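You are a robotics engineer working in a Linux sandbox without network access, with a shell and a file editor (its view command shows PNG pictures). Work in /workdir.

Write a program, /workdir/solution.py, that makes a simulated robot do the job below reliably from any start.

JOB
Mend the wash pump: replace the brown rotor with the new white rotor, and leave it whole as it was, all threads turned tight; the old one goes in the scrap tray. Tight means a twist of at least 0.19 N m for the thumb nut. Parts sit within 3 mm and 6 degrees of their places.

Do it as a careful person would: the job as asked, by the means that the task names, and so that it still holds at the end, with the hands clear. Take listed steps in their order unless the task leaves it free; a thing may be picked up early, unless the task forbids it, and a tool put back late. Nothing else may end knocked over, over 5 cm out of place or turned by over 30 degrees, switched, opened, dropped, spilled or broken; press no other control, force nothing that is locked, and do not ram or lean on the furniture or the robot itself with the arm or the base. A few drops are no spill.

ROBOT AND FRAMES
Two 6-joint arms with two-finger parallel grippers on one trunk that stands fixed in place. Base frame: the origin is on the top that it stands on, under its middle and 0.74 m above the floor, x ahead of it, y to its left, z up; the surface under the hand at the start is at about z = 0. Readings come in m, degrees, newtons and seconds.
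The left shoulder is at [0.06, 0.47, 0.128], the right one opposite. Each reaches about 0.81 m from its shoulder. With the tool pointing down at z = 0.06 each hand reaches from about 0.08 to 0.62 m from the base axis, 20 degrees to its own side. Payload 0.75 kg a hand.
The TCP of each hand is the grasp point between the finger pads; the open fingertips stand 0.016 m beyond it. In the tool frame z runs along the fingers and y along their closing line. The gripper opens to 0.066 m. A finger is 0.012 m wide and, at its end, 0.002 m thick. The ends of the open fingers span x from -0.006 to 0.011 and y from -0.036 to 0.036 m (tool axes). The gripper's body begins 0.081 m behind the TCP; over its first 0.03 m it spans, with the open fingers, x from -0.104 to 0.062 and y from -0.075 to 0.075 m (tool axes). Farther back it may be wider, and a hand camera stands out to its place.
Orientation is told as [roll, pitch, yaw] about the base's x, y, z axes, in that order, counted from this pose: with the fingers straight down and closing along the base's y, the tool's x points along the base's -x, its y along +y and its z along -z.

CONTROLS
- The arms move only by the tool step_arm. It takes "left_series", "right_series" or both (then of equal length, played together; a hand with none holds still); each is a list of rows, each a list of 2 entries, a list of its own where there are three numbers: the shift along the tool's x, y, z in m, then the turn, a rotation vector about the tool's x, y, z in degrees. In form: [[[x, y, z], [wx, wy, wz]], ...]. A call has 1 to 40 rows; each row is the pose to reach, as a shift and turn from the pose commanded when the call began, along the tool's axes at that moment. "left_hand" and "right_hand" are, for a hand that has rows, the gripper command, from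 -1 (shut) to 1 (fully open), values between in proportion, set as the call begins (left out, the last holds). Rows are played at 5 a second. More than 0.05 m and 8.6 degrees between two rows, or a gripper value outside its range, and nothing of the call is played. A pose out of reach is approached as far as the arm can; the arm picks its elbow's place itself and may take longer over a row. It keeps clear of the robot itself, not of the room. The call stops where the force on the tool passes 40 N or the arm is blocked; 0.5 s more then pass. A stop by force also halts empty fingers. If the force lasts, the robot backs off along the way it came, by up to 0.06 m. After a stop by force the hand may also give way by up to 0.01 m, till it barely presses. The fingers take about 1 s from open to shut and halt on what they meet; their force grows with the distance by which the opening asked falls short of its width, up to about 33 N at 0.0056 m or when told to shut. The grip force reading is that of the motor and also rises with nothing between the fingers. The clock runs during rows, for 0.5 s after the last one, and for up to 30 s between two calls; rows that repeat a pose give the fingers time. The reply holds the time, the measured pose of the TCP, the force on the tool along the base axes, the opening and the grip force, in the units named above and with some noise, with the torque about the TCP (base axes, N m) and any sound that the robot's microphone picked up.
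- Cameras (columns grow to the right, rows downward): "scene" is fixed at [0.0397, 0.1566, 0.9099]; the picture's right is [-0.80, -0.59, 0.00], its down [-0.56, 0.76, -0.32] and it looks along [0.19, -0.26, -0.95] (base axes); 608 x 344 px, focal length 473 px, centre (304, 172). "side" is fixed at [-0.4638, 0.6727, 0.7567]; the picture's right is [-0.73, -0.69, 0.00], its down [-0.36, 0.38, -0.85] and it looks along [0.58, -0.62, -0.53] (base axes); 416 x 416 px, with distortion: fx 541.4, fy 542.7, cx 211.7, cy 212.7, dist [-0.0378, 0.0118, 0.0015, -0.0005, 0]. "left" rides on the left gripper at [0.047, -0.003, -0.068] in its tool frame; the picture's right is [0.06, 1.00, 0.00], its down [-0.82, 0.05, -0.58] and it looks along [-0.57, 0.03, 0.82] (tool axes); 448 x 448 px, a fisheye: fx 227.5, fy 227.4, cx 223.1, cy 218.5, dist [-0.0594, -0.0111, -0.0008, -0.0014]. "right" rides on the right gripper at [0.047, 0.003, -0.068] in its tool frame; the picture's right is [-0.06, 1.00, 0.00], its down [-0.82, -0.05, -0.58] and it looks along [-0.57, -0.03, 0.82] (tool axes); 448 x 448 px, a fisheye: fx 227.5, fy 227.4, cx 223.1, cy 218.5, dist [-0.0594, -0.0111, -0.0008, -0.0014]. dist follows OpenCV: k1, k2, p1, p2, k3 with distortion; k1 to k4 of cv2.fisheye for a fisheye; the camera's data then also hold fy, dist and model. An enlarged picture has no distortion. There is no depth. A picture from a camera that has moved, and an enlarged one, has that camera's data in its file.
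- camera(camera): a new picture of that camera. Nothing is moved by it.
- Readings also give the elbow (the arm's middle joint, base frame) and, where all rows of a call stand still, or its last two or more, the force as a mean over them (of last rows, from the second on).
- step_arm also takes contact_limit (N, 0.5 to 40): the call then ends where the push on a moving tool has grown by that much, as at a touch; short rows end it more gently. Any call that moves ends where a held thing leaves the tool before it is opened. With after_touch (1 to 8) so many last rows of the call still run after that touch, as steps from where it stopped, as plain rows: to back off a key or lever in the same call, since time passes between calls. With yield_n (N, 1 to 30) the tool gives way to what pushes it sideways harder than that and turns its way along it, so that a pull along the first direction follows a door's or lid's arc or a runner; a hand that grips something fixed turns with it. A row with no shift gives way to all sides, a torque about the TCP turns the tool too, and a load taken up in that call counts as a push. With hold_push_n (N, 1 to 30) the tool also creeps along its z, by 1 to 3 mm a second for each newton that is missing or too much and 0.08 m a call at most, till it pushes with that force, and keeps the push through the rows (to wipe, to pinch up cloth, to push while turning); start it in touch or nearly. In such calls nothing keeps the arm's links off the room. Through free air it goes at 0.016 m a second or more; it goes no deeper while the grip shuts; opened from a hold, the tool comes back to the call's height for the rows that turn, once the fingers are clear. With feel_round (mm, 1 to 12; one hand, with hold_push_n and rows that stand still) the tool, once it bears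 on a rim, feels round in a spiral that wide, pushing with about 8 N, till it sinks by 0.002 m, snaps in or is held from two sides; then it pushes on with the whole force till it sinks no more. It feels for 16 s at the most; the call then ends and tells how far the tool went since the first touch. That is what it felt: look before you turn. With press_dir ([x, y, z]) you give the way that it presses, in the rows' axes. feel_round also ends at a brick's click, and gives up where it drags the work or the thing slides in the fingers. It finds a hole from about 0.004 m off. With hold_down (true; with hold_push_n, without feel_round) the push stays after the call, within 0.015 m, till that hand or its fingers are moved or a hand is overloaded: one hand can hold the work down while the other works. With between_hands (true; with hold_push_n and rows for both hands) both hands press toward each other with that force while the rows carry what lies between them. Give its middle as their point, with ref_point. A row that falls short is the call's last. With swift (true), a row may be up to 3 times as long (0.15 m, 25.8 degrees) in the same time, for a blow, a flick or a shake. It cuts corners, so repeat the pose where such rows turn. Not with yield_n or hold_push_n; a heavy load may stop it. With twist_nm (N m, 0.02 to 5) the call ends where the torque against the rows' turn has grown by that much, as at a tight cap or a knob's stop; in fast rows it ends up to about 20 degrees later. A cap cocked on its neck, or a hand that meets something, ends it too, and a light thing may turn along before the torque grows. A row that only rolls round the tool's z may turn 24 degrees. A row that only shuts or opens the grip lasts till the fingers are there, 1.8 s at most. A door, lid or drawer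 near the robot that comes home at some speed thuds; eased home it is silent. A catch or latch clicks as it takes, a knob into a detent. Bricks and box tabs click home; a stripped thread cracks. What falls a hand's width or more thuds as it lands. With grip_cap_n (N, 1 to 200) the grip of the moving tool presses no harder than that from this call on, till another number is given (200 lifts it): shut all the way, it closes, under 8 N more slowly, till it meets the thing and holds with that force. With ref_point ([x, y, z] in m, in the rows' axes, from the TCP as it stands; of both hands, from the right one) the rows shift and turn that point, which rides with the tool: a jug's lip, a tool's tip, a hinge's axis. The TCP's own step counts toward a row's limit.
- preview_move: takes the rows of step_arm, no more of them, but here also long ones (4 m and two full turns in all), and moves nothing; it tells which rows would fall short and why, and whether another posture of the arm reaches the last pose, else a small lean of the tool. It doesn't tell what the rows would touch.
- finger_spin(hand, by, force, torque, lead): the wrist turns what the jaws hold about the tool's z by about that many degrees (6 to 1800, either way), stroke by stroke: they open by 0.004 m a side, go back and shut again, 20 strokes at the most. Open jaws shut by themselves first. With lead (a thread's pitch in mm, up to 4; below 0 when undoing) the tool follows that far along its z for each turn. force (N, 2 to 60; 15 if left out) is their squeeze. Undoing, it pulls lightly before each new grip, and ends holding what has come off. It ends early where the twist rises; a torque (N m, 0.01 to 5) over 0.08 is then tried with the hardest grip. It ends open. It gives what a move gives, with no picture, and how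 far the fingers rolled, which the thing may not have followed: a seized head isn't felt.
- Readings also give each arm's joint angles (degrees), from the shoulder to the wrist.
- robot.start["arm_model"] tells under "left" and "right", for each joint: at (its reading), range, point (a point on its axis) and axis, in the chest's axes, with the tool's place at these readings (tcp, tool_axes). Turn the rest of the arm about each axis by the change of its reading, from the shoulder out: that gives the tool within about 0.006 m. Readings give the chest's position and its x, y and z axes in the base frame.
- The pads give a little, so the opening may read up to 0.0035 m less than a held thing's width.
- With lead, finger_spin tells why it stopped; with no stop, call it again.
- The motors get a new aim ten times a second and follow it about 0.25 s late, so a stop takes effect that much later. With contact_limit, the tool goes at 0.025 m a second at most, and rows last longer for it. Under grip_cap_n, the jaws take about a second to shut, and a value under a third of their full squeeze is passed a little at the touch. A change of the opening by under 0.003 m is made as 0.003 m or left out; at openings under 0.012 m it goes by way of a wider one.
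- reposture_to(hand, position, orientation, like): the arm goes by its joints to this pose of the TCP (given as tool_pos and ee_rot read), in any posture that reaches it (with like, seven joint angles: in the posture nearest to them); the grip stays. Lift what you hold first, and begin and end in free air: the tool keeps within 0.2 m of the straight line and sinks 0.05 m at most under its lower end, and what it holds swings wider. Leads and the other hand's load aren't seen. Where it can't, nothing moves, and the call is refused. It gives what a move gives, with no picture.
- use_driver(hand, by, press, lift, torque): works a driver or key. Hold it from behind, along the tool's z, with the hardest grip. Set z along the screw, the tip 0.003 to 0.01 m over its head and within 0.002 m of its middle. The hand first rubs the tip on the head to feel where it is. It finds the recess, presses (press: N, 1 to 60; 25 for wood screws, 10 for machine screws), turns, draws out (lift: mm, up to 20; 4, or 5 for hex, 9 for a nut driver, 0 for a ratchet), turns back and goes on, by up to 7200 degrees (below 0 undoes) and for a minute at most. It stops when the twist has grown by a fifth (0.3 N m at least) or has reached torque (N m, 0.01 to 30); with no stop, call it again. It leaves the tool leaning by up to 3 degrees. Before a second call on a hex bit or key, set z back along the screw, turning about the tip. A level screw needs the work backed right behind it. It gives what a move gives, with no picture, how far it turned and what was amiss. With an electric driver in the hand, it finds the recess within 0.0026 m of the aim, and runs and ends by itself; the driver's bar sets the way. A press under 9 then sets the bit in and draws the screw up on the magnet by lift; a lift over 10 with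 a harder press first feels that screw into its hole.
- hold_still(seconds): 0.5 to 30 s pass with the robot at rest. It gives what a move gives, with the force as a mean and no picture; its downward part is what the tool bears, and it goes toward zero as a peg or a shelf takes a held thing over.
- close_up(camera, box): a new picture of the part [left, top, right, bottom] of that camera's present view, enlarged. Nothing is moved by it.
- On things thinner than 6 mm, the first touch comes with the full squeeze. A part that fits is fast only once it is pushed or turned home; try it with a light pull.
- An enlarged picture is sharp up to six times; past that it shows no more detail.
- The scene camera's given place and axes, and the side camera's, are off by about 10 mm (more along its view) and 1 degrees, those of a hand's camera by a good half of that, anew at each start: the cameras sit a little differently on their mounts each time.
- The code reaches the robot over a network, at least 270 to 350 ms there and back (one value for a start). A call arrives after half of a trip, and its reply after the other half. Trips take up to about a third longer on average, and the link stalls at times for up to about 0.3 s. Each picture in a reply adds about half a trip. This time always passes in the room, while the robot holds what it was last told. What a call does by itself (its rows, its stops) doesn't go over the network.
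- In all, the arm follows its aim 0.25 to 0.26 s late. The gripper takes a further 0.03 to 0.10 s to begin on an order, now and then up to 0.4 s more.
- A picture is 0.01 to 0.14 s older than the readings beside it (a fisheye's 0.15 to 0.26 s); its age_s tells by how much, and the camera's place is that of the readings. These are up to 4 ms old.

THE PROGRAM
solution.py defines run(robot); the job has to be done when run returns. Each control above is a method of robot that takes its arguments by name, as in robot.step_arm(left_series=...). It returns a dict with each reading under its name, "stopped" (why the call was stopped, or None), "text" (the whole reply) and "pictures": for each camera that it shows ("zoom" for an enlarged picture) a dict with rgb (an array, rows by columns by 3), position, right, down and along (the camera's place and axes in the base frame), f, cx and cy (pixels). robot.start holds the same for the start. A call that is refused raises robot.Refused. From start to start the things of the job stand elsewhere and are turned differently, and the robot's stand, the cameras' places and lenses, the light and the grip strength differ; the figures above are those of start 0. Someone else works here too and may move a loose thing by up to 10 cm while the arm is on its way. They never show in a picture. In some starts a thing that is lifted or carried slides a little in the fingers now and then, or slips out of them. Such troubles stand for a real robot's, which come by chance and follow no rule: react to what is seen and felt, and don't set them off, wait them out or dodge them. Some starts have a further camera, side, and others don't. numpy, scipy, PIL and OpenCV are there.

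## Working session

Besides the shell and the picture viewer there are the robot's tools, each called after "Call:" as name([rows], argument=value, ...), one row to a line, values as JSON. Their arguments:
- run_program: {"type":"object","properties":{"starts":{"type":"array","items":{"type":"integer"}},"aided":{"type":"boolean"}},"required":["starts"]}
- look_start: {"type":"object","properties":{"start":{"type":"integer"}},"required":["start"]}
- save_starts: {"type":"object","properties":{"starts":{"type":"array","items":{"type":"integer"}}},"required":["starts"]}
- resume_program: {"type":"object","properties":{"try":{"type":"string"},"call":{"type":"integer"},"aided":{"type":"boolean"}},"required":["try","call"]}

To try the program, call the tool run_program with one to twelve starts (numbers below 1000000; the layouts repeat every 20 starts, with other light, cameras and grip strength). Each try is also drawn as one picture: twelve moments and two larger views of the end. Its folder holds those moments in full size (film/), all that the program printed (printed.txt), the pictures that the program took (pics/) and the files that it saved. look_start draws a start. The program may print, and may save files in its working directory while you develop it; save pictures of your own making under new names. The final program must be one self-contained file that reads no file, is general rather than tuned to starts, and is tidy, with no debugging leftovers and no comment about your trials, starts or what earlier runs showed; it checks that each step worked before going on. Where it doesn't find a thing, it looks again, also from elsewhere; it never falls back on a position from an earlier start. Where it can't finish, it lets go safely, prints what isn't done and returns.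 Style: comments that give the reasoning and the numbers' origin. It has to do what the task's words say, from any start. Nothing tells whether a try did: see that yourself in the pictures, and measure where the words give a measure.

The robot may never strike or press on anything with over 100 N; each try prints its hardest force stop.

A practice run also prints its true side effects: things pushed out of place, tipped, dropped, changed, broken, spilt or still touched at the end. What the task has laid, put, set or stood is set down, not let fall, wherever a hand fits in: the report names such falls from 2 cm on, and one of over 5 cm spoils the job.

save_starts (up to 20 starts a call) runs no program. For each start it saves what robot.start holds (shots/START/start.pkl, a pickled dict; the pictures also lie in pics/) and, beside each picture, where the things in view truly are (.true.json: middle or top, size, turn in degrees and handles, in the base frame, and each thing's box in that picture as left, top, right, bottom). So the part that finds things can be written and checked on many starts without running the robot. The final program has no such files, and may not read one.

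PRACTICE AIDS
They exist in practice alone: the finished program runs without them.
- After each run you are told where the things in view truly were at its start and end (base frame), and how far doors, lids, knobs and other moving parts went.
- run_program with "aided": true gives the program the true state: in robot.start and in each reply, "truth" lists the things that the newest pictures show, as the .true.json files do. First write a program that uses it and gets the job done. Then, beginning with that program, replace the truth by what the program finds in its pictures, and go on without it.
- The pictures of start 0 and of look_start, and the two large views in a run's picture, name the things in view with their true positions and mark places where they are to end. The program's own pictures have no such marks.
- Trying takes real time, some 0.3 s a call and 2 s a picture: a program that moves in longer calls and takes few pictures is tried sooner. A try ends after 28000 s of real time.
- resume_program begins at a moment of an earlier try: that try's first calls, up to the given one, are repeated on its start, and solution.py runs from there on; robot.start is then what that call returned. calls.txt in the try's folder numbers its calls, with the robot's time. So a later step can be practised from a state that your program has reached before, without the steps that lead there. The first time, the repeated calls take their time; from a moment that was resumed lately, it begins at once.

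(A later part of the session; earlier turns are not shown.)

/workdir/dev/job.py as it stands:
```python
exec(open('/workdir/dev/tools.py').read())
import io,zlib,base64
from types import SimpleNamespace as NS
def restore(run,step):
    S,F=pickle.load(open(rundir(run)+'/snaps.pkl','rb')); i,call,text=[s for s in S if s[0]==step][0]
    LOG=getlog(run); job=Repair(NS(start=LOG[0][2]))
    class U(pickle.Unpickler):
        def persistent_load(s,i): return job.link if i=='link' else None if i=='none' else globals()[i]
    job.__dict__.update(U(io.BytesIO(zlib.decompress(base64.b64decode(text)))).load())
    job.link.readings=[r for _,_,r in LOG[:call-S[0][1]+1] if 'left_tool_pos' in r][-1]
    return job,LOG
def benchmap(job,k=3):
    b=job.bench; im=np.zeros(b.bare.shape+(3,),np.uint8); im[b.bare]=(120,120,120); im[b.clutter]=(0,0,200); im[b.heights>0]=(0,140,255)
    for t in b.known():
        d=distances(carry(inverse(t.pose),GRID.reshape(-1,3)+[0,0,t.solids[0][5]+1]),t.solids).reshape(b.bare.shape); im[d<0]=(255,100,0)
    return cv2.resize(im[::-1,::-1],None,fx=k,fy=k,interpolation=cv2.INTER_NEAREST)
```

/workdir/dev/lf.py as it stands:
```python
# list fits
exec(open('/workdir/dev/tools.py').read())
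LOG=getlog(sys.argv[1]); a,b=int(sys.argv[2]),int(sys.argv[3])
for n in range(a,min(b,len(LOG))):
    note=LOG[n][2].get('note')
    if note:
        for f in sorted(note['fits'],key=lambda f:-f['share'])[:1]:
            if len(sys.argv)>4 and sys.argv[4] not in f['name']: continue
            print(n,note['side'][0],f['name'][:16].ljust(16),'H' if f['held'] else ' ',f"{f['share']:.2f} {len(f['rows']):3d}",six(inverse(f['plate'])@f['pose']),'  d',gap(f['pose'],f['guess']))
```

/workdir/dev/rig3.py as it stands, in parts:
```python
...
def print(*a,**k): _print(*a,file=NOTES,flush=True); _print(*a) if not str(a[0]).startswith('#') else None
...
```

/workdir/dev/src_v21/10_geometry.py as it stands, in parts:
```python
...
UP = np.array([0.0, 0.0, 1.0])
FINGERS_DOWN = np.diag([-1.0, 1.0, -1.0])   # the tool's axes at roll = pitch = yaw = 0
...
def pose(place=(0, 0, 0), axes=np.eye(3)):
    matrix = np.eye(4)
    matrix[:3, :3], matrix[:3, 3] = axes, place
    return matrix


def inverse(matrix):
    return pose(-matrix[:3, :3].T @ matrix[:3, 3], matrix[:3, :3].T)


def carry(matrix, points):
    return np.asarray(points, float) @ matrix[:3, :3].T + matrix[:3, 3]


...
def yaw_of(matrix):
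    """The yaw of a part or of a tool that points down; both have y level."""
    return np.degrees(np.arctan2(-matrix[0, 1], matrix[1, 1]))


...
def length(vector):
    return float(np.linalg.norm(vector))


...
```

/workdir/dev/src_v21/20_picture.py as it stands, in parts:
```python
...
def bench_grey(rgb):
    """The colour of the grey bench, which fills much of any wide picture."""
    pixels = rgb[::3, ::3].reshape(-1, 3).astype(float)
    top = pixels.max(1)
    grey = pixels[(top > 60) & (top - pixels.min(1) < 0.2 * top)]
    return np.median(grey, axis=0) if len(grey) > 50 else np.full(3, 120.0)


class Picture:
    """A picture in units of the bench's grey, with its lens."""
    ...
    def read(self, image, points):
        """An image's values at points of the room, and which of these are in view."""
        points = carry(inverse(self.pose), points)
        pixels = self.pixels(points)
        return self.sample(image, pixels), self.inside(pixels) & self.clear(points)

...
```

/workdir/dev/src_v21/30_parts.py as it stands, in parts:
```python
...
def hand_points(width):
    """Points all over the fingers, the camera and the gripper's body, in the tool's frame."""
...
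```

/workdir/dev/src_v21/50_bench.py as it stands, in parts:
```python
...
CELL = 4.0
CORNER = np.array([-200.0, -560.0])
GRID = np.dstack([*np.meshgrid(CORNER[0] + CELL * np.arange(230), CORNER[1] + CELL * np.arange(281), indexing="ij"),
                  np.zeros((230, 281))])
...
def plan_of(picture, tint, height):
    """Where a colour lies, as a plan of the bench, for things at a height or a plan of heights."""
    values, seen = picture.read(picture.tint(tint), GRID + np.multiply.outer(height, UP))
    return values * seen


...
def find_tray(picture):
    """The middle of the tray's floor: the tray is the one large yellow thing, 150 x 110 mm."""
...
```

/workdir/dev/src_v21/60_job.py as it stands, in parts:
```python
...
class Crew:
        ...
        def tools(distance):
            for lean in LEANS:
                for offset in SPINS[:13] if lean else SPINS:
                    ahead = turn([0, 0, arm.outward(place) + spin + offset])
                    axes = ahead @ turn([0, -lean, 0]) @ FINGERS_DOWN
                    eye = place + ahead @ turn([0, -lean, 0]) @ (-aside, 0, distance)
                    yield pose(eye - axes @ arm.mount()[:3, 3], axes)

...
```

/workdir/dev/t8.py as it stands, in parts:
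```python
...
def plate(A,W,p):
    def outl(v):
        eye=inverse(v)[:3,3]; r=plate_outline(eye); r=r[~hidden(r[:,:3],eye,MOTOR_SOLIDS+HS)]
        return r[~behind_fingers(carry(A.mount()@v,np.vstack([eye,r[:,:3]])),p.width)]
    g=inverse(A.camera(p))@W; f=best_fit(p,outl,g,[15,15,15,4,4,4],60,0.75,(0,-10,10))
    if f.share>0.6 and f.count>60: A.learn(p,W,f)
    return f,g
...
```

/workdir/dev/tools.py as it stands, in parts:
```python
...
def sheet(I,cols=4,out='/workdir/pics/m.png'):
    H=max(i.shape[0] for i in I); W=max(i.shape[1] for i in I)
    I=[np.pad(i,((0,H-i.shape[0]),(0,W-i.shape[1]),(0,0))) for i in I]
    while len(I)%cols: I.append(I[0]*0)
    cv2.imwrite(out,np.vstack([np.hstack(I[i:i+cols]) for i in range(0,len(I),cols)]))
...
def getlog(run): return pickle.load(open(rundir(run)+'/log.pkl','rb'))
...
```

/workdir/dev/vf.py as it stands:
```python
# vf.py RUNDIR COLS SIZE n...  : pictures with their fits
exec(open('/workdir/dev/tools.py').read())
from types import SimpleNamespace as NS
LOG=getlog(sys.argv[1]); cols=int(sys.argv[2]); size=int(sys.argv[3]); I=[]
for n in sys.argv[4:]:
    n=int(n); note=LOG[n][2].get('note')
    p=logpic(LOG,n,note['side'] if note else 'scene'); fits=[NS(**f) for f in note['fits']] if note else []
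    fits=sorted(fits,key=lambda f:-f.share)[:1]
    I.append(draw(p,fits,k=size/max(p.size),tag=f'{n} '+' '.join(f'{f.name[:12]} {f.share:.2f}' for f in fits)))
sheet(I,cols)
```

```bash
cd /workdir && cat > /tmp/a.py <<'EOF'
exec(open('/workdir/dev/job.py').read())
LOG=getlog('/workdir/runs/021_start75')
for n in list(range(196,220))+list(range(325,336)):
    name,k,r=LOG[n]
    if 'left_tool_pos' in r and name=='step_arm': print(n,np.array(r['left_tool_pos'])*1000,r['left_ee_rot'],r['left_joint angles'],round(r['left_width']*1000,1),r['left_contact_force'],r['stopped'], [l for l in r['text'].split('\n') if 'reach' in l or 'short' in l or 'body' in l][:1])
print(LOG[0][2]['arm_model']['left'])
EOF
python /tmp/a.py | cut -c1-420; python dev/vf.py /workdir/runs/021_start75 3 420 188 189 196 207 319 325
```

```text
197 [212.  483.2  94.3] [2.1, -0.7, 2.0] [-2.3, -36.1, 0.0, 147.9, -2.2, 67.5, 0.6] 35.0 [-1.3, 0.3, -1.0] None []
198 [226.2 490.1  53.1] [-44.2, -4.4, -79.5] [-10.5, 8.4, 0.0, 128.9, 3.1, 87.0, -93.3] 35.0 [0.3, 0.2, 1.7] None []
199 [224.3 490.2  51.2] [-44.9, -4.7, -79.5] [-10.7, 9.0, 0.0, 129.0, 3.1, 87.1, -93.7] 35.0 [1.0, 0.7, -1.8] None []
201 [201.2 482.4  22.5] [-44.3, -5.1, -79.7] [-10.2, 10.2, 0.0, 135.5, 3.7, 78.7, -94.3] 34.4 [4.5, -0.2, 3.2] None []
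202 [201.2 482.4  22.5] [-44.2, -5.2, -79.6] [-10.3, 10.1, 0.0, 135.6, 3.8, 78.7, -94.3] 34.4 [2.7, 0.1, 7.7] None []
203 [201.3 482.4  22.3] [-44.1, -5.1, -79.7] [-10.2, 10.1, 0.0, 135.6, 3.7, 78.5, -94.2] 34.2 [4.7, 1.2, 10.2] None []
204 [201.2 482.5  22.1] [-44.0, -5.3, -79.6] [-10.4, 10.0, 0.0, 135.7, 3.8, 78.4, -94.5] 34.0 [5.4, 1.5, 15.1] None []
205 [201.4 482.5  22. ] [-44.3, -5.2, -79.8] [-10.2, 10.3, 0.0, 135.5, 3.8, 78.6, -94.5] 33.8 [9.2, 3.1, 17.0] None []
206 [200.9 482.4  22.3] [-43.6, -5.2, -79.9] [-10.2, 9.6, 0.0, 135.9, 3.7, 78.1, -94.5] 34.4 [10.8, 1.1, 13.8] None ["left hand out of reach, approached as far as the arm can: row 2 (row 2: the arm would meet the robot's body; short by 0.004 m and 0.0 degrees)"]
207 [201.  482.5  22.1] [-43.6, -5.4, -80.0] [-10.3, 9.7, 0.0, 135.9, 3.8, 78.1, -94.8] 34.0 [11.6, 2.0, 15.8] None ["left hand out of reach, approached as far as the arm can: row 2 (row 2: the arm would meet the robot's body; short by 0.008 m and 1.0 degrees)"]
208 [201.1 482.5  22.1] [-43.9, -5.3, -79.8] [-10.3, 10.0, 0.0, 135.7, 3.8, 78.4, -94.6] 34.0 [12.3, 1.4, 17.5] None ["left hand out of reach, approached as far as the arm can: row 2 (row 2: the arm would meet the robot's body; short by 0.008 m and 1.0 degrees)"]
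209 [195.1 481.5  19.9] [-44.6, -5.3, -79.8] [-10.3, 10.1, 0.0, 136.8, 3.7, 77.9, -94.6] 23.6 [2.9, 0.9, 6.1] None []
210 [190.3 480.5  22.8] [-45.8, -5.3, -79.6] [-10.3, 9.9, 0.0, 137.1, 3.8, 78.9, -94.5] 23.6 [3.4, 0.4, -4.2] None ["left hand out of reach, approached as far as the arm can: row 2 (row 2: the arm would meet the robot's body; short by 0.005 m and 0.0 degrees)"]
211 [193.9 481.5  20.1] [-44.7, -5.2, -80.0] [-10.2, 10.0, 0.0, 136.9, 3.6, 77.9, -94.6] 23.6 [2.3, 0.9, -2.3] None []
212 [191.8 481.3  22.4] [-45.3, -5.2, -80.0] [-10.2, 9.8, 0.0, 137.0, 3.5, 78.6, -94.6] 34.4 [2.1, 0.8, 6.0] None []
213 [193.7 481.7  27.6] [-44.6, -5.1, -80.0] [-10.2, 8.5, 0.0, 136.8, 3.5, 79.4, -94.4] 35.6 [1.0, 0.4, -3.7] None ["left hand out of reach, approached as far as the arm can: row 2 (row 2: the arm would meet the robot's body; short by 0.006 m and 0.0 degrees)"]
214 [194.6 481.7  27.4] [-44.4, -5.0, -79.9] [-10.2, 8.5, 0.0, 136.7, 3.5, 79.3, -94.3] 46.4 [1.9, 0.4, -2.9] None []
215 [199.  482.7  63.5] [-43.5, -4.7, -79.8] [-10.1, 2.0, 0.0, 134.5, 3.4, 87.0, -93.4] 46.4 [1.2, 1.1, 2.5] stopped in row 9 (left hand): the arm was blocked (arm near the robot's body); the commanded pose is now the measured one ["stopped in row 9 (left hand): the arm was blocked (arm near the robot's body); the commanded pose is now the measured one"]
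216 [198.7 482.7  62.9] [-43.5, -4.7, -79.8] [-10.1, 2.1, 0.0, 134.6, 3.4, 86.9, -93.4] 57.4 [0.1, 0.3, 3.0] None []
217 [200.2 482.4  63.6] [-43.5, -4.7, -79.7] [-10.1, 2.1, 0.0, 134.3, 3.5, 87.1, -93.3] 57.6 [2.4, 1.0, 0.5] stopped in row 2 (left hand): the arm was blocked (hand on the robot's body); the commanded pose is now the measured one ["stopped in row 2 (left hand): the arm was blocked (hand on the robot's body); the commanded pose is now the measured one"]
218 [201.2 482.9  62.1] [-42.9, -4.7, -79.7] [-10.1, 2.1, 0.0, 134.4, 3.5, 86.5, -93.3] 65.6 [5.5, 1.4, -0.3] None []
219 [194.8 479.7  98. ] [-44.3, -4.8, -79.0] [-10.1, -3.4, 0.0, 132.8, 4.0, 94.9, -92.4] 66.0 [-1.7, -0.5, -0.3] None []
326 [187.3 480.7  85.6] [2.4, 24.2, 7.4] [-3.6, -19.0, 0.0, 142.1, -0.8, 81.3, 3.5] 24.6 [2.0, 0.3, -0.6] None []
327 [212.4 478.1  61.9] [7.4, 27.8, 8.5] [0.9, -7.3, 0.0, 138.2, -3.1, 77.7, 8.9] 24.6 [1.0, 0.2, 2.2] None []
328 [210.5 478.   59.4] [7.9, 28.3, 8.2] [1.4, -6.9, 0.0, 138.5, -3.4, 77.5, 9.1] 24.6 [-0.3, 0.7, -0.1] None []
330 [190.3 477.9  19.3] [7.8, 28.0, 8.1] [1.4, -3.3, 0.0, 145.5, -3.5, 66.7, 9.8] 24.6 [-0.4, 0.2, 0.6] None []
331 [190.2 478.   19.1] [7.6, 28.1, 7.8] [1.4, -3.2, 0.0, 145.5, -3.5, 66.7, 9.4] 24.6 [0.2, 0.2, 0.0] None []
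332 [190.2 477.7  19. ] [7.5, 28.1, 7.6] [1.4, -3.2, 0.0, 145.5, -3.4, 66.7, 9.3] 13.6 [-0.9, -1.9, 1.2] None []
333 [189.7 477.9  43.4] [7.7, 28.1, 8.0] [1.4, -8.0, 0.0, 143.9, -3.4, 73.1, 9.3] 13.6 [-0.2, 0.7, -0.9] None []
335 [233.1 244.2  53.9] [46.3, -2.3, -68.0] [82.2, 4.9, 0.0, 135.2, -51.6, 64.4, 49.0] 13.6 [0.6, 3.7, -0.4] None []
{'at': [48.96, -1.14, 0.0, 75.91, -0.02, 106.34, 48.85], 'range': [[-175.0, 175.0], [-104.0, 70.0], [0.0, 0.0], [2.0, 178.0], [-175.0, 175.0], [-105.0, 126.0], [-175.0, 175.0]], 'point': [[0.06, 0.47, -0.048], [0.06, 0.47, 0.0], [0.06, 0.47, 0.0], [0.0952, 0.4296, 0.3012], [0.2219, 0.284, 0.3537], [0.2852, 0.2113, 0.38], [0.2839, 0.2128, 0.2752]], 'axis': [[0.0, 0.0, -1.0], [0.7543, 0.6566, 0.0], [0.0, 0.0, 0.0], [0.Traceback (most recent call last):
  File "/workdir/dev/vf.py", line 7, in <module>
    p=logpic(LOG,n,note['side'] if note else 'scene'); fits=[NS(**f) for f in note['fits']] if note else []
  File "<string>", line 28, in logpic
IndexError: list index out of range
```

View /workdir/runs/021_start75/film.png

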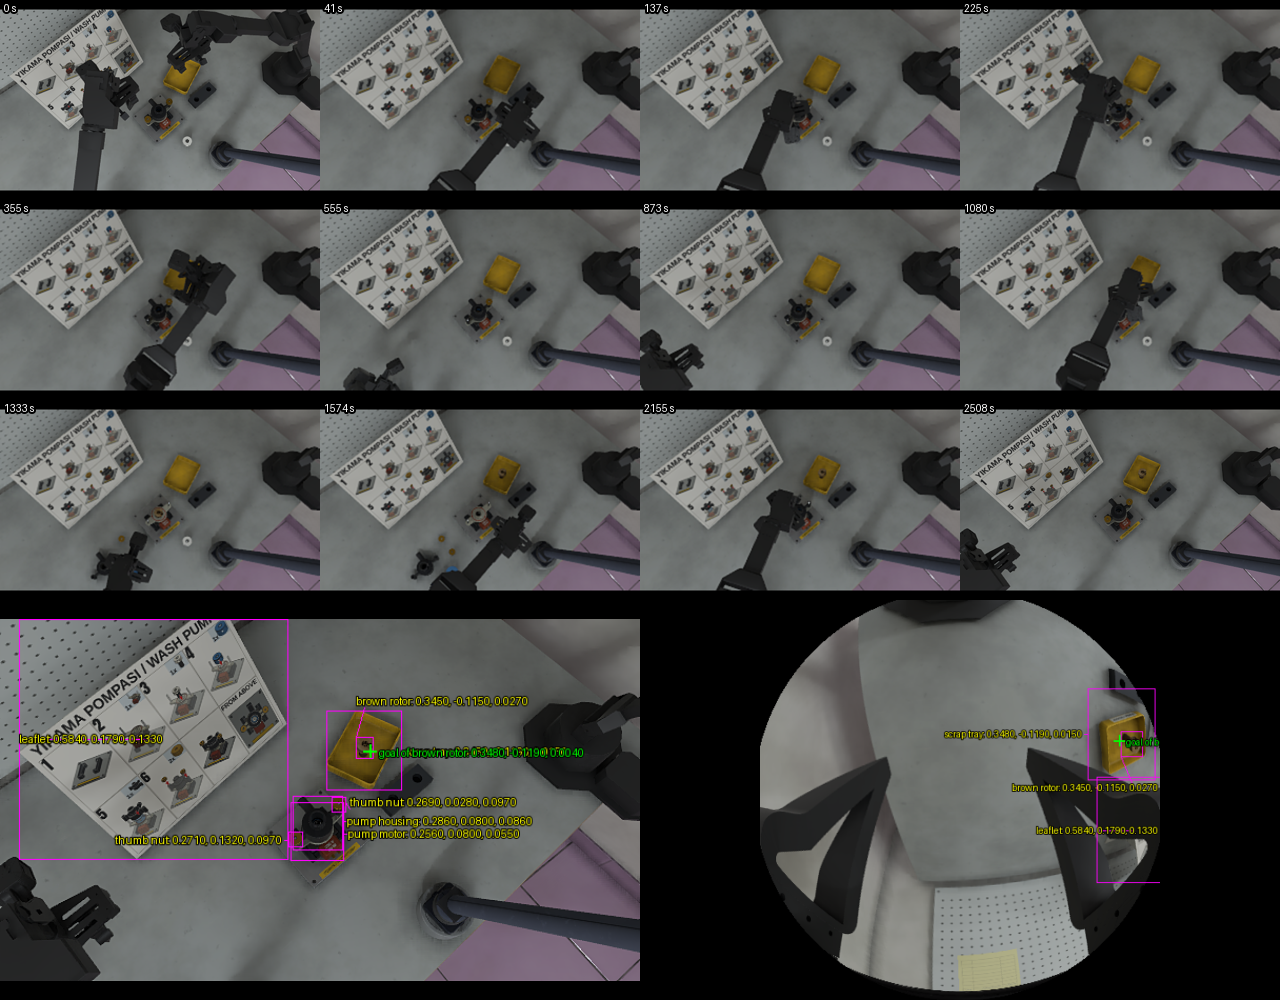

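```bash
cd /workdir && cat > /tmp/a.py <<'EOF'
exec(open('/workdir/dev/job.py').read())
LOG=getlog('/workdir/runs/021_start75')
for n in [197,198,201,206,210,213,215,217,219,326,330,333]:
    r=LOG[n][2]; T=pose(1000*np.array(r['left_tool_pos']),Rotation.from_euler('xyz',r['left_ee_rot'],degrees=True).as_matrix()@FINGERS_DOWN)
    P=carry(T,hand_points(35)); d=np.hypot(P[:,0]-60,P[:,1]-470); k=np.argmin(d); w=carry(T,(0,0,-200))
    print(n,round(d[k]),P[k],hand_points(35)[k],'wrist',w,round(np.hypot(w[0]-60,w[1]-470)),round(length(w-(60,470,128))))
EOF
python /tmp/a.py; grep -n "" runs/021_start63/notes.txt | sed -n '/STEP 5/,/STEP 6/p' | cut -c1-250
```

```text
197 82 [140.94 460.22 242.78] [  70.  -15. -150.] wrist [209.82 475.79 294.15] 150 224
198 142 [200.27 493.96  55.64] [  8.3 -20.   15. ] wrist [361.29 526.33 196.06] 307 314
201 116 [175.28 486.38  24.98] [  8.3 -20.   15. ] wrist [336.36 519.89 165.07] 281 283
206 116 [174.96 486.45  24.47] [  8.3 -20.   15. ] wrist [334.38 519.51 166.54] 279 281
210 105 [164.45 484.52  25.9 ] [  8.3 -20.   15. ] wrist [329.   519.05 161.64] 273 275
213 109 [167.82 485.83  30.21] [  8.3 -20.   15. ] wrist [329.8  518.55 169.44] 274 277
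215 114 [173.05 486.68  65.7 ] [  8.3 -20.   15. ] wrist [332.39 518.78 208.09] 277 288
217 115 [174.25 486.33  65.8 ] [  8.3 -20.   15. ] wrist [333.53 518.71 208.19] 278 289
219 110 [168.84 483.35 100.53] [  8.3 -20.   15. ] wrist [329.63 518.11 240.64] 274 296
326 94 [154.1  473.85 166.51] [ 64.   0. -60.] wrist [269.61 482.94 267.86] 210 252
330 103 [161.98 480.66 103.63] [ 64.  15. -60.] wrist [286.22 464.14 194.26] 226 236
333 102 [161.51 480.83 127.77] [ 64.  15. -60.] wrist [285.87 464.36 218.23] 226 243
26:#98 t=241 STEP 5 take off the second thumb nut
27:#98 t=241 find second thumb nut
28:#114 stroke 1 10 False 90.22 [-0.68 -0.3  12.82] -0.06
29:#117 stroke 1 10 False 91.07 [-0.75  0.06 12.85] -0.12
30:#120 stroke 1 23 False 91.92 [ 0.03 -0.08 13.13] -0.06
31:#123 stroke 1 23 False 92.73 [ 0.08 -0.11 13.2 ] -0.06
32:#126 stroke 1 23 False 93.43 [ 0.28 -0.24 13.  ] -0.11
33:#129 stroke 1 23 False 94.13 [ 0.05 -0.25 13.62] -0.08
34:#133 stroke 1 23 False 95.05 [-0.13 -0.12 10.52] -0.04
35:#136 stroke 1 23 False 95.27 [-1.   -0.03 11.48] -0.04
36:#139 stroke 1 23 False 96.18 [-0.17  0.01 11.51] -0.04
37:#142 stroke 1 23 False 96.1 [-0.53 -0.08 12.36] -0.08
38:#143 t=384 lift left second thumb nut
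39:#149 INJECT second thumb nut top [213.85  33.01 126.71] 0.0
40:injected slip second thumb nuttop; trying again
41:#149 t=395 back_off left
42:#151 t=401 find second thumb nut
43:#151 t=401 identify left second thumb nut  
44:#159 identify second thumb nut [213.9   32.78 110.03] | t0 y-8 z102 0.79/0.93 c0.96/0.96 150
45:#174 STOP step_arm stopped in row 17 (left hand): the held thing left the tool; the commanded pose is now the measured one
46:the fingers have lost the second thumb nut; trying again
47:#174 t=458 back_off left
48:#176 t=463 find second thumb nut
49:#181 t=468 identify left second thumb nut  
50:#187 identify second thumb nut [214.01  21.39 100.9 ] | t14 y-12 z93 0.73/0.87 c1.00/0.96 105 | t31 y4 z95 0.50/0.65 c0.97/1.00 27 | t34 y-6 z94 0.49/0.57 c0.96/0.96 8 | t31 y-8 z94 0.46/0.84 c0.97/0.97 51
51:#201 t=513 lift left second thumb nut
52:the second thumb nut does not come free; trying again
53:#206 t=525 back_off left
54:#208 t=530 find second thumb nut
55:#213 t=534 identify left second thumb nut  
56:#219 identify second thumb nut [213.65  33.18 110.19] | t0 y8 z102 0.80/0.96 c0.98/0.97 158
57:#234 stroke 1 10 False 96.98 [-0.92  0.23 10.92] -0.01
58:#238 stroke 1 23 False 95.88 [-0.21 -0.11 11.93] -0.09
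59:#241 stroke 1 23 False 96.3 [-0.27 -0.54 12.3 ] -0.06
60:#242 t=610 lift left second thumb nut
61:#245 t=614 park left
62:#246 STOP step_arm stopped in row 18 (left hand): the held thing left the tool; the commanded pose is now the measured one
63:the second thumb nut has slipped out of the fingers; trying again
64:#246 t=620 back_off left
65:#248 t=625 find second thumb nut
66:#253 t=635 identify left second thumb nut 
67:#258 identify second thumb nut [152.68 286.8    7.18] | t180 y180 z15 0.89/0.73 c1.00/1.00 188 | t1 y0 z-2 0.63/0.77 c0.84/1.00 76 | t85 y170 z8 0.47/0.46 c0.97/0.93 -14 | t117 y-165 z13 0.47/0.40 c0.97/0.96 -32
68:#261 t=653 plan_righting left second thumb nut
69:#269 t=680 lift left second thumb nut
70:#271 t=683 park left
71:#280 t=718 find second thumb nut
72:#283 t=721 identify left second thumb nut 
73:#289 identify second thumb nut [151.19 236.79  14.18] | t89 y-177 z14 0.76/0.96 c0.75/1.00 125 | t93 y-89 z16 0.45/0.50 c0.86/0.89 -20 | t121 y90 z19 0.49/0.69 c0.84/1.00 25 | t47 y-90 z8 0.40/0.48 c0.84/0.88 -39
74:#292 t=746 plan_righting left second thumb nut
75:#299 t=772 lift left second thumb nut
76:#301 t=774 park left
77:#310 t=807 find second thumb nut
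78:#313 t=810 identify left second thumb nut 
79:#318 identify second thumb nut [215.52 319.18   8.2 ] | t7 y-120 z0 0.76/1.00 c0.84/0.98 131 | t172 y-120 z17 0.55/0.68 c1.00/0.99 61 | t100 y-112 z13 0.41/0.42 c0.97/0.96 -35 | t33 y21 z2 0.43/0.48 c0.92/0.98 -20
80:#321 t=827 STEP 6 take off the housing
```

```bash
cd /workdir && sed -n '/STEP 8/,/STEP 10/p' runs/021_start70/notes.txt | cut -c1-250; echo; sed -n '/STEP 8/,/STEP 9/p' runs/021_start72/notes.txt | cut -c1-250; echo;  sed -n '/STEP 8/,/STEP 9/p' runs/021_start69/notes.txt | cut -c1-250
```

```text
#245 t=678 STEP 8 put the brown rotor in the scrap tray
#245 t=678 find brown rotor
#262 t=728 lift right brown rotor
#268 SOUND heard: thud
#270 INJECT brown rotor carry [254.44  11.59 150.25] 0.0
injected slip brown rotorcarry; trying again
#270 t=746 back_off right
#271 t=748 find brown rotor
#275 t=755 identify right brown rotor 
#282 identify brown rotor [283.63 -58.96   6.64] | t180 y180 z45 0.65/0.80 c0.64/0.73 79
#288 t=790 plan_righting right brown rotor
#297 t=834 lift right brown rotor
#300 t=836 park right
#312 t=875 find brown rotor
#315 t=878 identify right brown rotor 
#320 identify brown rotor [181.74 -75.51  17.11] | t76 y141 z8 0.79/0.61 c0.52/0.62 31
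#326 t=898 plan_righting right brown rotor
#336 t=943 lift right brown rotor
#338 t=946 park right
#349 t=980 find brown rotor
#352 t=982 identify right brown rotor 
#357 identify brown rotor [ 182.77 -137.3    17.31] | t77 y150 z9 0.70/0.59 c0.59/0.69 23 | t122 y-97 z26 0.43/0.31 c0.57/0.64 -130
#363 t=1006 plan_righting right brown rotor
#371 t=1036 lift right brown rotor
#373 t=1039 park right
#383 t=1068 find brown rotor
#386 t=1071 identify right brown rotor 
#391 identify brown rotor [174.93 -50.54  16.61] | t76 y125 z8 0.83/0.68 c0.60/0.77 82
#397 t=1092 plan_righting right brown rotor
#407 t=1134 lift right brown rotor
#409 t=1137 park right
#419 t=1165 find brown rotor
#422 t=1168 identify right brown rotor 
#427 identify brown rotor [ 165.71 -112.25   38.37] | t0 y0 z0 0.82/0.87 c0.95/0.95 150
#441 t=1220 lift right brown rotor
#443 t=1223 scrap right
#454 t=1251 find brown rotor
#461 t=1260 STEP 9 put in the white rotor
#461 t=1260 find white rotor
#465 check white rotor [-200.01  -97.1   -31.5    -0.24   -0.46    3.87]
#477 t=1320 lift right white rotor
#482 INJECT white rotor top [ 72.92 -18.72  47.65] 0.0
injected slip white rotortop; trying again
#482 t=1330 back_off right
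#484 t=1336 find white rotor
#488 t=1342 identify right white rotor 
#495 identify white rotor [ 72.87 -19.19  38.73] | t0 y0 z1 1.00/0.86 c1.00/0.78 188
#499 check white rotor [-201.96  -98.42  -31.59   -0.18   -0.4     5.66]
#508 t=1411 lift right white rotor
#510 t=1414 seat right
#523 down white rotor [ 0.34  1.17 23.35  0.21 -0.1   0.09]
#526 down white rotor [ 0.81  2.1   0.29  0.53 -0.31  0.14]
#528 t=1474 find white rotor
#535 check white rotor [ -0.14  -0.08  -0.04  -0.34  -0.43 -46.41]
#535 t=1488 STEP 10 put in the diffuser ring

#236 t=650 STEP 8 put the brown rotor in the scrap tray
#236 t=650 find brown rotor
#253 t=695 lift right brown rotor
#259 SOUND heard: thud
#261 INJECT brown rotor carry [214.92  -5.58 144.59] 0.0
injected slip brown rotorcarry; trying again
#261 t=712 back_off right
#262 t=714 find brown rotor
#262 t=714 identify right brown rotor  
#269 identify brown rotor [221.74  12.8  103.44] | t1 y-3 z65 0.75/0.17 c0.17/0.07 -212
#272 t=731 identify right brown rotor 
#278 t=755 identify left brown rotor 
#282 t=772 identify right brown rotor 
#289 identify brown rotor [81.9  21.04 13.82] | t77 y33 z5 0.81/0.82 c0.52/0.71 97
#299 t=820 plan_righting left brown rotor
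#311 t=879 lift left brown rotor
#313 t=882 park left
#327 t=936 find brown rotor
#333 t=950 identify right brown rotor 
#339 identify brown rotor [  64.77 -106.16   14.81] | t76 y-32 z6 0.77/0.53 c0.74/0.72 43 | t117 y130 z22 0.40/0.25 c0.73/0.51 -150
#349 t=995 plan_righting right brown rotor
#360 t=1040 lift right brown rotor
#362 t=1042 scrap right
#375 t=1078 find brown rotor
#382 t=1088 STEP 9 put in the white rotor

#250 t=696 STEP 8 put the brown rotor in the scrap tray
#250 t=696 find brown rotor
#269 t=752 lift right brown rotor
#277 INJECT brown rotor carry [183.96 -40.03 152.33] 0.0
injected slip brown rotorcarry; trying again
#277 t=768 back_off right
#278 t=770 find brown rotor
#278 t=770 identify right brown rotor  
#286 t=782 identify right brown rotor 
#291 identify brown rotor [ 143.26 -112.55    6.74] | t180 y180 z45 0.74/0.72 c0.62/0.81 89
#299 t=816 plan_righting right brown rotor
#308 t=854 lift right brown rotor
#310 t=856 park right
#322 t=902 find brown rotor
#325 t=904 identify right brown rotor 
#331 identify brown rotor [  74.93 -127.91   16.29] | t78 y156 z8 0.76/0.77 c0.77/0.84 130 | t118 y-97 z22 0.41/0.29 c0.65/0.64 -137
#338 t=943 plan_righting right brown rotor
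#348 t=986 lift right brown rotor
#350 t=988 park right
#357 t=1008 find brown rotor
#374 t=1060 lift right brown rotor
#376 t=1063 scrap right
#387 t=1090 find brown rotor
#394 t=1099 STEP 9 put in the white rotor
```

```bash
cd /workdir && cat > dev/tr.py <<'EOF'
# tr.py ABS_RUN name... : changes of the true place of things
exec(open('/workdir/dev/tools.py').read())
LOG=getlog(sys.argv[1]); last={}
for n,(name,k,r) in enumerate(LOG):
    t=r.get('truth')
    if not t: continue
    for x in (t['things'] if isinstance(t,dict) else t):
        if x['name'] in sys.argv[2:] and 'centre' in x:
            c=np.r_[1000*np.array(x['centre']),x.get('tilt') or 0]
            if x['name'] not in last or np.abs(c-last[x['name']]).max()>2.5: print(n,name,x['name'],c.round(),round(x['yaw'])); last[x['name']]=c
EOF
python dev/tr.py /workdir/runs/021_start70 "brown rotor" "scrap tray"; python dev/lf.py /workdir/runs/021_start70 295 462 rotor
```

```text
0 start brown rotor [270.  30.  55.   0.] -90
0 start scrap tray [ 358. -138.   15.    0.] 13
263 step_arm brown rotor [269.  29.  64.   0.] -90
264 step_arm brown rotor [270.  30. 107.   0.] -90
266 step_arm brown rotor [269.  28. 157.   1.] -90
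267 step_arm brown rotor [246. -27. 150.   0.] -90
268 step_arm brown rotor [280. -94.  23. 180.] -74
268 step_arm scrap tray [ 361. -145.   15.    0.] 18
296 step_arm scrap tray [ 366. -147.   15.    0.] 18
297 step_arm scrap tray [ 370. -146.   15.    0.] 16
298 step_arm brown rotor [278. -97.  44. 179.] -74
301 step_arm brown rotor [ 171. -122.   62.  102.] -44
304 step_arm brown rotor [ 170. -123.   43.  102.] -44
305 step_arm brown rotor [ 170. -126.   33.  103.] -43
307 step_arm brown rotor [ 168. -125.   21.  103.] -42
308 step_arm brown rotor [ 167. -125.   14.   77.] -79
337 step_arm brown rotor [ 165. -128.   38.   77.] -79
339 step_arm brown rotor [ 173. -188.   61.   19.] -120
341 step_arm brown rotor [ 173. -188.   44.   19.] -120
342 step_arm brown rotor [ 173. -189.   36.   19.] -120
344 step_arm brown rotor [ 172. -186.   24.   19.] -120
345 step_arm brown rotor [ 170. -181.   14.   76.] -100
372 step_arm brown rotor [ 170. -183.   37.   76.] -100
374 step_arm brown rotor [ 167. -120.   63.   15.] -108
376 step_arm brown rotor [ 168. -121.   43.   15.] -108
377 step_arm brown rotor [ 169. -123.   34.   15.] -108
378 step_arm brown rotor [ 167. -122.   24.   15.] -108
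379 step_arm brown rotor [ 158. -101.   14.   76.] 145
407 step_arm brown rotor [ 160. -104.   14.   77.] 147
408 step_arm brown rotor [ 159. -107.   36.   77.] 146
410 step_arm brown rotor [ 171. -155.   60.   12.] 173
412 step_arm brown rotor [ 170. -154.   43.   11.] 174
413 step_arm brown rotor [ 171. -157.   35.   12.] 174
414 step_arm brown rotor [ 171. -155.   24.   11.] 174
415 step_arm brown rotor [ 166. -156.   23.    0.] 178
442 step_arm brown rotor [ 166. -156.   47.    0.] 178
445 step_arm brown rotor [ 288. -430.  207.    1.] 116
446 step_arm brown rotor [ 300. -453.  206.    2.] 110
448 step_arm brown rotor [ 385. -185.   68.    1.] 133
450 step_arm brown rotor [ 384. -185.   47.    1.] 133
451 step_arm brown rotor [ 380. -185.   35.    1.] 133
452 step_arm brown rotor [ 382. -186.   27.    0.] 133
299 r brown rotor      H 0.45  85 [   8.64 -127.29   66.78  179.65    4.78   -0.57]   d [-1.6  -1.5   0.76  0.01  0.19 -0.  ]
300 r brown rotor      H 0.46  84 [   8.64 -127.26   66.99  179.58    5.18   -0.48]   d [-1.61 -1.47  0.97 -0.04  0.14  0.26]
302 r brown rotor      H 0.45  82 [-119.95 -162.55   66.9   106.37   78.26  105.02]   d [ 0.04 -2.16 -0.57 -0.06  0.   -0.25]
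303 r brown rotor      H 0.51  82 [-119.9  -162.7    67.25  109.45   76.75  105.69]   d [ 0.08 -2.31 -0.22  2.06  1.49 -0.81]
318 r brown rotor        0.79 121 [-122.88 -165.67    8.19   50.36   76.32  103.37]   d [ -5.95  11.01  -2.96   3.93   4.92 -23.59]
320 r brown rotor        0.61 136 [-123.2  -165.71   10.21   52.69   74.61  106.67]   d [-0.32 -0.02  2.02  3.56  0.66  0.85]
322 r brown rotor        0.64 123 [-122.95 -165.8     9.54   50.85   76.16  103.93]   d [ 0.25 -0.11 -0.67 -2.96 -0.42 -0.65]
332 r brown rotor        0.72 131 [-123.04 -166.41    7.47   51.14   76.35  104.31]   d [-0.13 -0.59 -2.08  0.27  0.28  0.3 ]
338 r brown rotor      H 0.76 107 [-124.6  -169.42   32.29   51.61   76.49  103.38]   d [-0.17 -0.81  1.38  0.07  0.12 -0.48]
340 r brown rotor      H 0.78 107 [-104.91 -217.28   38.74   20.85    9.45  120.15]   d [ 0.46  0.12  0.8  -0.01 -0.05  0.  ]
355 r brown rotor        0.71 169 [-122.51 -212.52    8.79   31.33   73.4    47.75]   d [ 0.01  5.25 -2.6   1.9  -3.88 -7.69]
357 r brown rotor        0.59 138 [-122.85 -212.46   10.88   73.18   51.07   99.83]   d [-0.33  0.08  2.13  5.23 -1.19  1.17]
359 r brown rotor        0.54 123 [-122.16 -212.37    8.4    73.62   51.45   99.56]   d [ 0.69  0.04 -2.48 -0.04  0.52  0.04]
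368 r brown rotor        0.65 126 [-122.21 -213.26    8.36   73.53   51.45   99.63]   d [-0.1  -0.89 -0.05 -0.01 -0.08  0.05]
373 r brown rotor      H 0.79  99 [-122.52 -215.26   31.43   73.88   50.66   98.88]   d [-0.36 -0.88  0.54  0.27 -0.03 -1.12]
375 r brown rotor      H 0.80  99 [-109.5  -151.32   40.56   17.17    9.55  141.84]   d [ 0.13 -0.11  0.46 -0.13 -0.05  0.03]
389 r brown rotor        0.83 121 [-128.02 -146.07    7.68   40.     83.06  105.54]   d [ 1.26  1.69 -2.98 -0.8   1.15 -0.39]
391 r brown rotor        0.68 144 [-128.88 -145.89    5.83   37.78   83.66  103.09]   d [-0.84  0.24 -1.85 -2.51 -1.3  -0.73]
393 r brown rotor        0.70 121 [-127.68 -145.34    7.07   37.46   82.96  103.52]   d [ 1.23  0.47  1.24  0.41 -0.56  0.02]
403 r brown rotor        0.78 119 [-127.47 -146.82    7.87   37.46   83.02  103.49]   d [ 0.12 -1.49  0.8  -0.04  0.03  0.01]
409 r brown rotor      H 0.86  96 [-129.2  -149.78   30.27   39.3    82.35  101.7 ]   d [-0.69 -1.    0.62  0.39  0.34 -2.17]
411 r brown rotor      H 0.82  95 [-105.13 -186.48   37.42    9.34    9.76  111.81]   d [ 0.15  0.    0.9  -0.22 -0.07  0.05]
425 r brown rotor        0.82  90 [-104.31 -184.94    0.38    0.44   -0.02    3.75]   d [ 0.09  0.52  0.02  0.44 -0.03  0.  ]
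427 r brown rotor        0.87 105 [-104.24 -185.61    0.18    0.24    0.26    3.74]   d [ 0.02 -0.68 -0.19 -0.19  0.29 -0.01]
429 r brown rotor        0.83  89 [-104.06 -184.91    0.76    0.7    -0.23    3.74]   d [ 0.23  0.69  0.57  0.44 -0.51 -0.  ]
437 r brown rotor        0.77 103 [-103.87 -185.01    0.58    0.37   -0.09    3.74]   d [ 0.17 -0.12 -0.18 -0.32  0.16 -0.  ]
443 r brown rotor      H 0.76 101 [-104.17 -184.88   23.98    0.46   -0.38    3.8 ]   d [ 0.38  1.33 -0.56  0.18 -0.3  -0.  ]
449 r brown rotor      H 0.72 103 [ 115.16 -214.21   44.42    1.19    0.17  -41.56]   d [ 0.58 -0.11 -0.17 -0.05 -0.14 -0.  ]
457 r brown rotor        0.83  90 [ 113.02 -215.62    3.8     0.51   -0.33  -41.22]   d [ 0.09  0.17  0.27  0.07 -0.19  0.  ]
```

View /workdir/runs/021_start70/film.png

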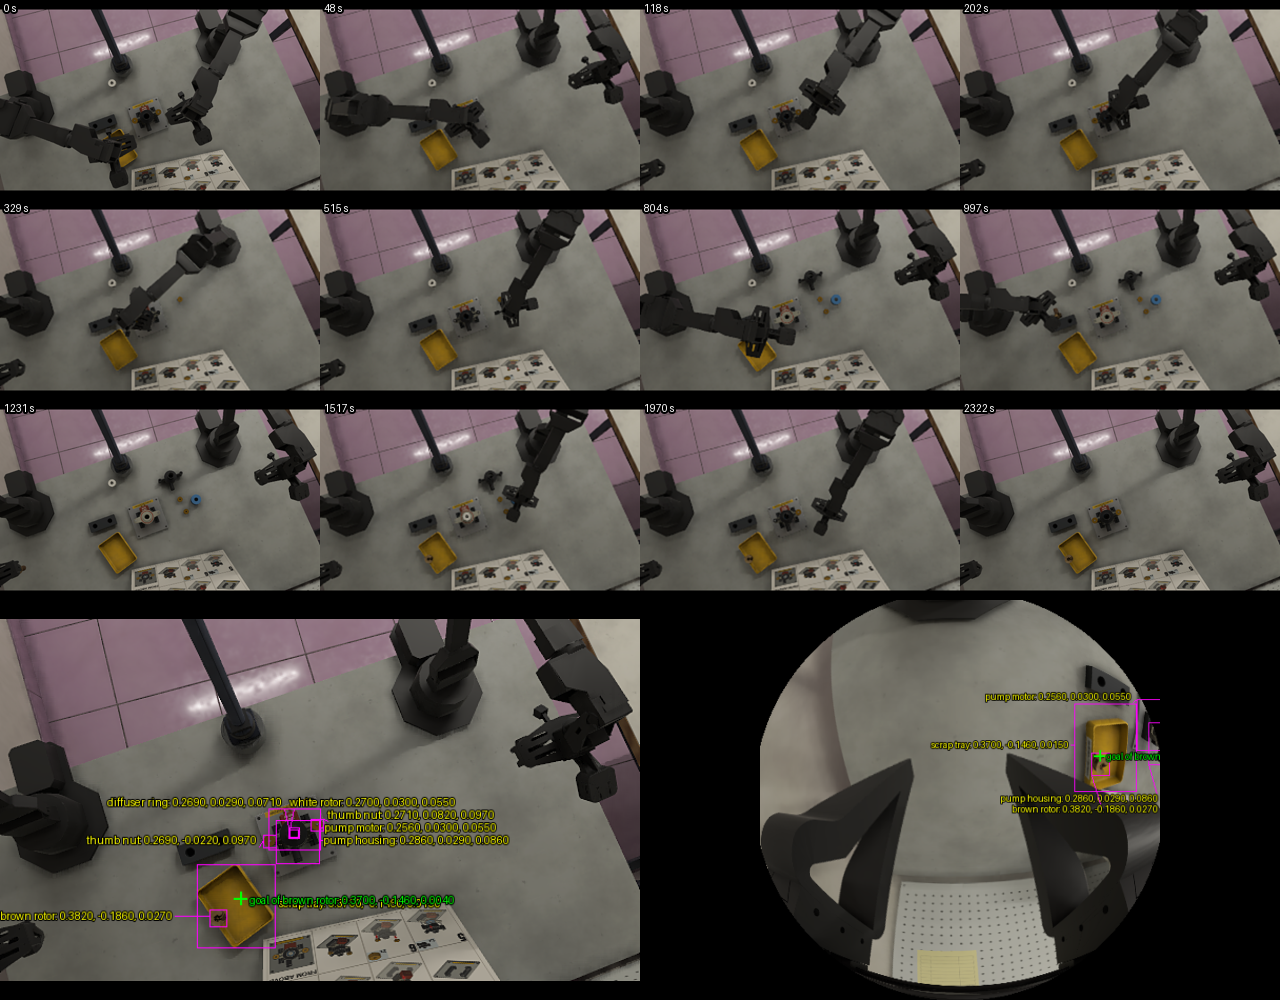

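```bash
cd /workdir && cat > dev/t33.py <<'EOF'
# accuracy of find_tray in every wide picture, against the truth (both relative to the pump)
exec(open('/workdir/dev/t27.py').read())
from multiprocessing import Pool
cv2.setNumThreads(1)
def one(d):
    LOG=getlog(d); job,_=restore(d,4); T={}; out=[]
    for n,(name,k,r) in enumerate(LOG):
        t=r.get('truth')
        for x in ((t['things'] if isinstance(t,dict) else t) if t else []):
            if 'centre' in x: T[x['name']]=1000*np.array(x['centre'])
        if n==0: P0=T.get('pump motor')
        if name!='camera' or 'scrap tray' not in T: continue
        note=r.get('note'); data=list(r['pictures'].values())[0]
        if note: p=Picture(data,note['grey']); p.pose=note['camera']; p.hand=(note['mount'],note['width'])
        else: p=Picture(data,bench_grey(data['rgb']))
        if note and n<20: continue
        f=find_tray(p)
        if f is not None:
            e=(carry(inverse(job.plate.pose),f)-(T['scrap tray']-T['pump motor']-(14,0,0)))[:2]
            out.append((d[-11:],n,note['side'] if note else 'scene',p.pose[:3,3].round(),round(length((f-p.pose[:3,3])[:2])/p.pose[2,3],2),e.round()))
    return out
if __name__=='__main__':
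    D=[d for d in sorted(glob.glob('/workdir/runs/02[01]_*')) if os.path.exists(d+'/log.pkl')]
    R=[x for o in Pool(2).imap(one,D) for x in o]
    for x in R:
        if length(x[-1])>16: print(*x)
    for s in('scene','left','right'):
        E=np.array([length(x[-1]) for x in R if x[2]==s]); print(s,len(E),np.percentile(E,[50,90,99,100]))
EOF
OMP_NUM_THREADS=1 timeout 570 python dev/t33.py; sed -n 443,449p runs/021_start70/calls.txt
```

```text
020_start40 381 right [ 158. -111.  189.] 0.51 [-21.  14.]
020_start40 387 right [ 159. -109.  193.] 0.5 [-21.  14.]
020_start40 393 right [ 159. -109.  191.] 0.5 [-21.  16.]
020_start41 36 left [209.  51. 288.] 0.89 [-17.   7.]
020_start41 358 left [228.   6. 332.] 0.64 [-17.   2.]
020_start41 359 left [228.   6. 332.] 0.64 [-17.   2.]
020_start41 401 right [  79. -233.  330.] 0.75 [ -7. -18.]
020_start41 413 left [228.   7. 332.] 0.64 [-17.   2.]
020_start41 414 left [228.   7. 332.] 0.64 [-17.   2.]
020_start41 449 right [  78. -232.  329.] 0.76 [ -7. -18.]
020_start41 461 left [226.   7. 331.] 0.64 [-19.   2.]
020_start41 462 left [226.   7. 332.] 0.64 [-19.   2.]
020_start41 562 right [  76. -232.  329.] 0.76 [ -8. -18.]
020_start50 51 left [283.  45. 241.] 0.78 [36. 27.]
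020_start50 54 left [249. 202. 327.] 1.05 [36. 24.]
020_start50 109 left [248. 206. 332.] 1.05 [36. 25.]
020_start50 110 left [248. 206. 332.] 1.04 [35. 25.]
020_start50 305 left [245. 207. 332.] 1.05 [33. 24.]
020_start50 364 left [268. 286. 172.] 2.39 [ 2. 18.]
020_start51 299 left [387.  57. 324.] 0.38 [-1. 16.]
020_start51 300 left [387.  57. 324.] 0.38 [-2. 16.]
020_start51 307 left [387.  57. 324.] 0.38 [-2. 16.]
020_start51 308 left [387.  58. 324.] 0.38 [-2. 16.]
021_start63 387 right [182. -21. 227.] 0.71 [ -9. -15.]
021_start69 184 right [  80. -227.  164.] 1.07 [-2. 33.]
021_start69 324 right [  66. -128.  331.] 0.64 [-3. 16.]
021_start69 325 right [  66. -128.  331.] 0.64 [-3. 16.]
021_start69 327 right [  52. -159.  204.] 1.02 [-6. 18.]
021_start69 335 right [  40. -162.  189.] 1.14 [-8. 23.]
021_start69 338 right [  54. -133.  332.] 0.66 [-2. 18.]
021_start69 361 right [  72. -295.  198.] 0.93 [ -2. -21.]
021_start69 614 right [  83. -226.  168.] 1.01 [-2. 34.]
021_start70 3 scene [343.  51. 987.] 0.2 [ 11. -41.]
021_start70 38 scene [343.  51. 987.] 0.2 [ 12. -41.]
021_start70 55 left [291.  74. 241.] 0.77 [33. 28.]
021_start70 447 scene [343.  51. 987.] 0.21 [ 10. -41.]
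scene 108 [ 4.47 11.07 42.43 42.72]
left 102 [ 5.1  17.12 43.82 45.  ]
right 242 [ 2.24 11.67 25.92 34.06]
443 1223.3 s close_up
444 1224.1 s camera
445 1229.4 s step_arm
446 1230.6 s step_arm
447 1230.9 s camera
448 1236.0 s step_arm
449 1236.4 s close_up
```

```bash
cd /workdir && cat > /tmp/a.py <<'EOF'
exec(open('/workdir/dev/t27.py').read())
for d in sorted(glob.glob('/workdir/runs/02[01]_*')):
    try: job,LOG=restore(d,4)
    except Exception as e: print(d,e); continue
    t=LOG[0][2]['truth']; T={x['name']:x for x in (t['things'] if isinstance(t,dict) else t)}
    print(d[-11:],job.plate.pose[:3,3]-1000*np.array(T['pump motor']['centre'])*(1,1,0)-(14,0,0),round(yaw_of(job.plate.pose),1),job.left.errors[[0,8,9,10]],job.right.errors[[0,8,9,10]])
job,LOG=restore('/workdir/runs/021_start70',4); I=[]
for n in (3,55,447):
    r=LOG[n][2]; note=r.get('note'); data=list(r['pictures'].values())[0]
    if note: p=Picture(data,note['grey']); p.pose=note['camera']; p.hand=(note['mount'],note['width'])
    else: p=Picture(data,bench_grey(data['rgb']))
    v,seen=p.read(p.rgb,GRID+25*UP); im=np.clip(np.sqrt(np.maximum(v,0))*170,0,255).astype(np.uint8)[:,:,::-1].copy()
    y=plan_of(p,'yellow',25)>0.5; im2=im.copy(); im2[y]=(0,0,255); f=find_tray(p); c=np.rint((f[:2]-CORNER)/CELL).astype(int); im2[c[0],c[1]]=255
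    for a in (im,im2): I.append(cv2.resize(a[80:190,50:170][::-1,::-1],None,fx=3.5,fy=3.5,interpolation=cv2.INTER_NEAREST))
sheet(I[0::2]+I[1::2],3)
EOF
python /tmp/a.py
```

```text
020_start40 [-0.01  4.9   0.  ] -1.5 [ 1.59 10.32  6.52 -0.17] [0. 0. 0. 0.]
020_start41 [  1.99 -15.1    0.  ] -1.5 [  2.24  12.42 -13.66  -0.26] [ -2.29  -2.25 -13.23  -0.06]
020_start42 [16. -8.  0.] -0.0 [-0.29 19.48 -8.19 -0.09] [0. 0. 0. 0.]
020_start45 [ 4. 32.  0.] -0.0 [ 1.19  8.39 28.08  0.26] [-0.53 -5.86 32.31 -0.28]
020_start47 [ 9.33 -6.73  0.  ] -1.0 [ 1.08 17.46 -3.68 -0.27] [-0.4  -0.92 -3.15 -0.11]
020_start50 [4. 6. 0.] -0.0 [-1.81  0.54 11.06 -0.1 ] [ 0.19 10.38  6.27  0.14]
020_start51 [ -4. -30.   0.] -0.0 [ -0.58 -10.72 -28.02  -0.44] [0. 0. 0. 0.]
020_start52 [28.    0.55  0.  ] 0.8 [-0.31 20.9  -2.7  -0.59] [-0.1  38.59 -4.77  0.04]
020_start54 [-4.01  3.1   0.  ] 1.5 [ -1.42 -10.77  -2.53  -0.03] [ 0.92  0.32 -2.39 -0.02]
020_start55 [-16.   0.   0.] -0.0 [ -0.67 -10.18   2.53  -0.14] [0. 0. 0. 0.]
020_start56 [-14.13  -0.7    0.  ] 4.5 [ -2.86 -43.35 -14.29  -1.19] [  3.19  28.66 -11.22   0.07]
020_start59 [8.79 0.72 0.  ] -1.2 [ 0.27 16.87  8.81  0.04] [-1.55  1.41  2.7  -0.5 ]
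021_start60 [ 20. -10.   0.] -0.0 [  0.13  18.88 -10.61  -0.35] [0. 0. 0. 0.]
021_start61 [-14. -18.   0.] -0.0 [  0.93 -13.9  -21.09  -0.08] [ -0.62  -5.14 -20.46   0.05]
021_start62 [-4. -2.  0.] -0.0 [-0.22 -0.34 -2.19 -0.03] [0. 0. 0. 0.]
021_start63 [-6.  4.  0.] -0.0 [-0.66  2.41  6.68  0.2 ] [0. 0. 0. 0.]
021_start65 [8. 0. 0.] -0.0 [ 1.03 10.87 -3.73 -0.1 ] [-0.51 -3.16  1.13 -0.26]
021_start67 [7.99 0.9  0.  ] -1.5 [ 1.52 19.71  5.35 -0.3 ] [-0.77 -4.26  5.57 -0.17]
021_start69 [20.  4.  0.] -0.0 [ 1.16 23.46  1.86 -0.38] [ 0.93 13.81  6.23 -0.59]
021_start70 [11.91 35.75  0.  ] -3.7 [ 1.88 37.09 53.18 -0.43] [ -3.64 -15.36  51.06   0.1 ]
021_start72 [ 5.94 -8.2   0.  ] -3.0 [ 3.39 26.43 -1.54 -0.36] [ -3.61 -15.25  -3.02   0.01]
021_start74 [ 4. -6.  0.] -0.0 [ 0.08  5.96 -6.15 -0.15] [-0.32 -3.87 -6.01  0.04]
021_start75 [12. 12.  0.] -0.0 [-0.73 18.07 14.78 -0.08] [0. 0. 0. 0.]
021_start76 [-22.03   2.63   0.  ] 6.3 [ -4.4  -62.31 -14.58  -1.4 ] [ 5.04 37.61 -8.91  0.1 ]
```

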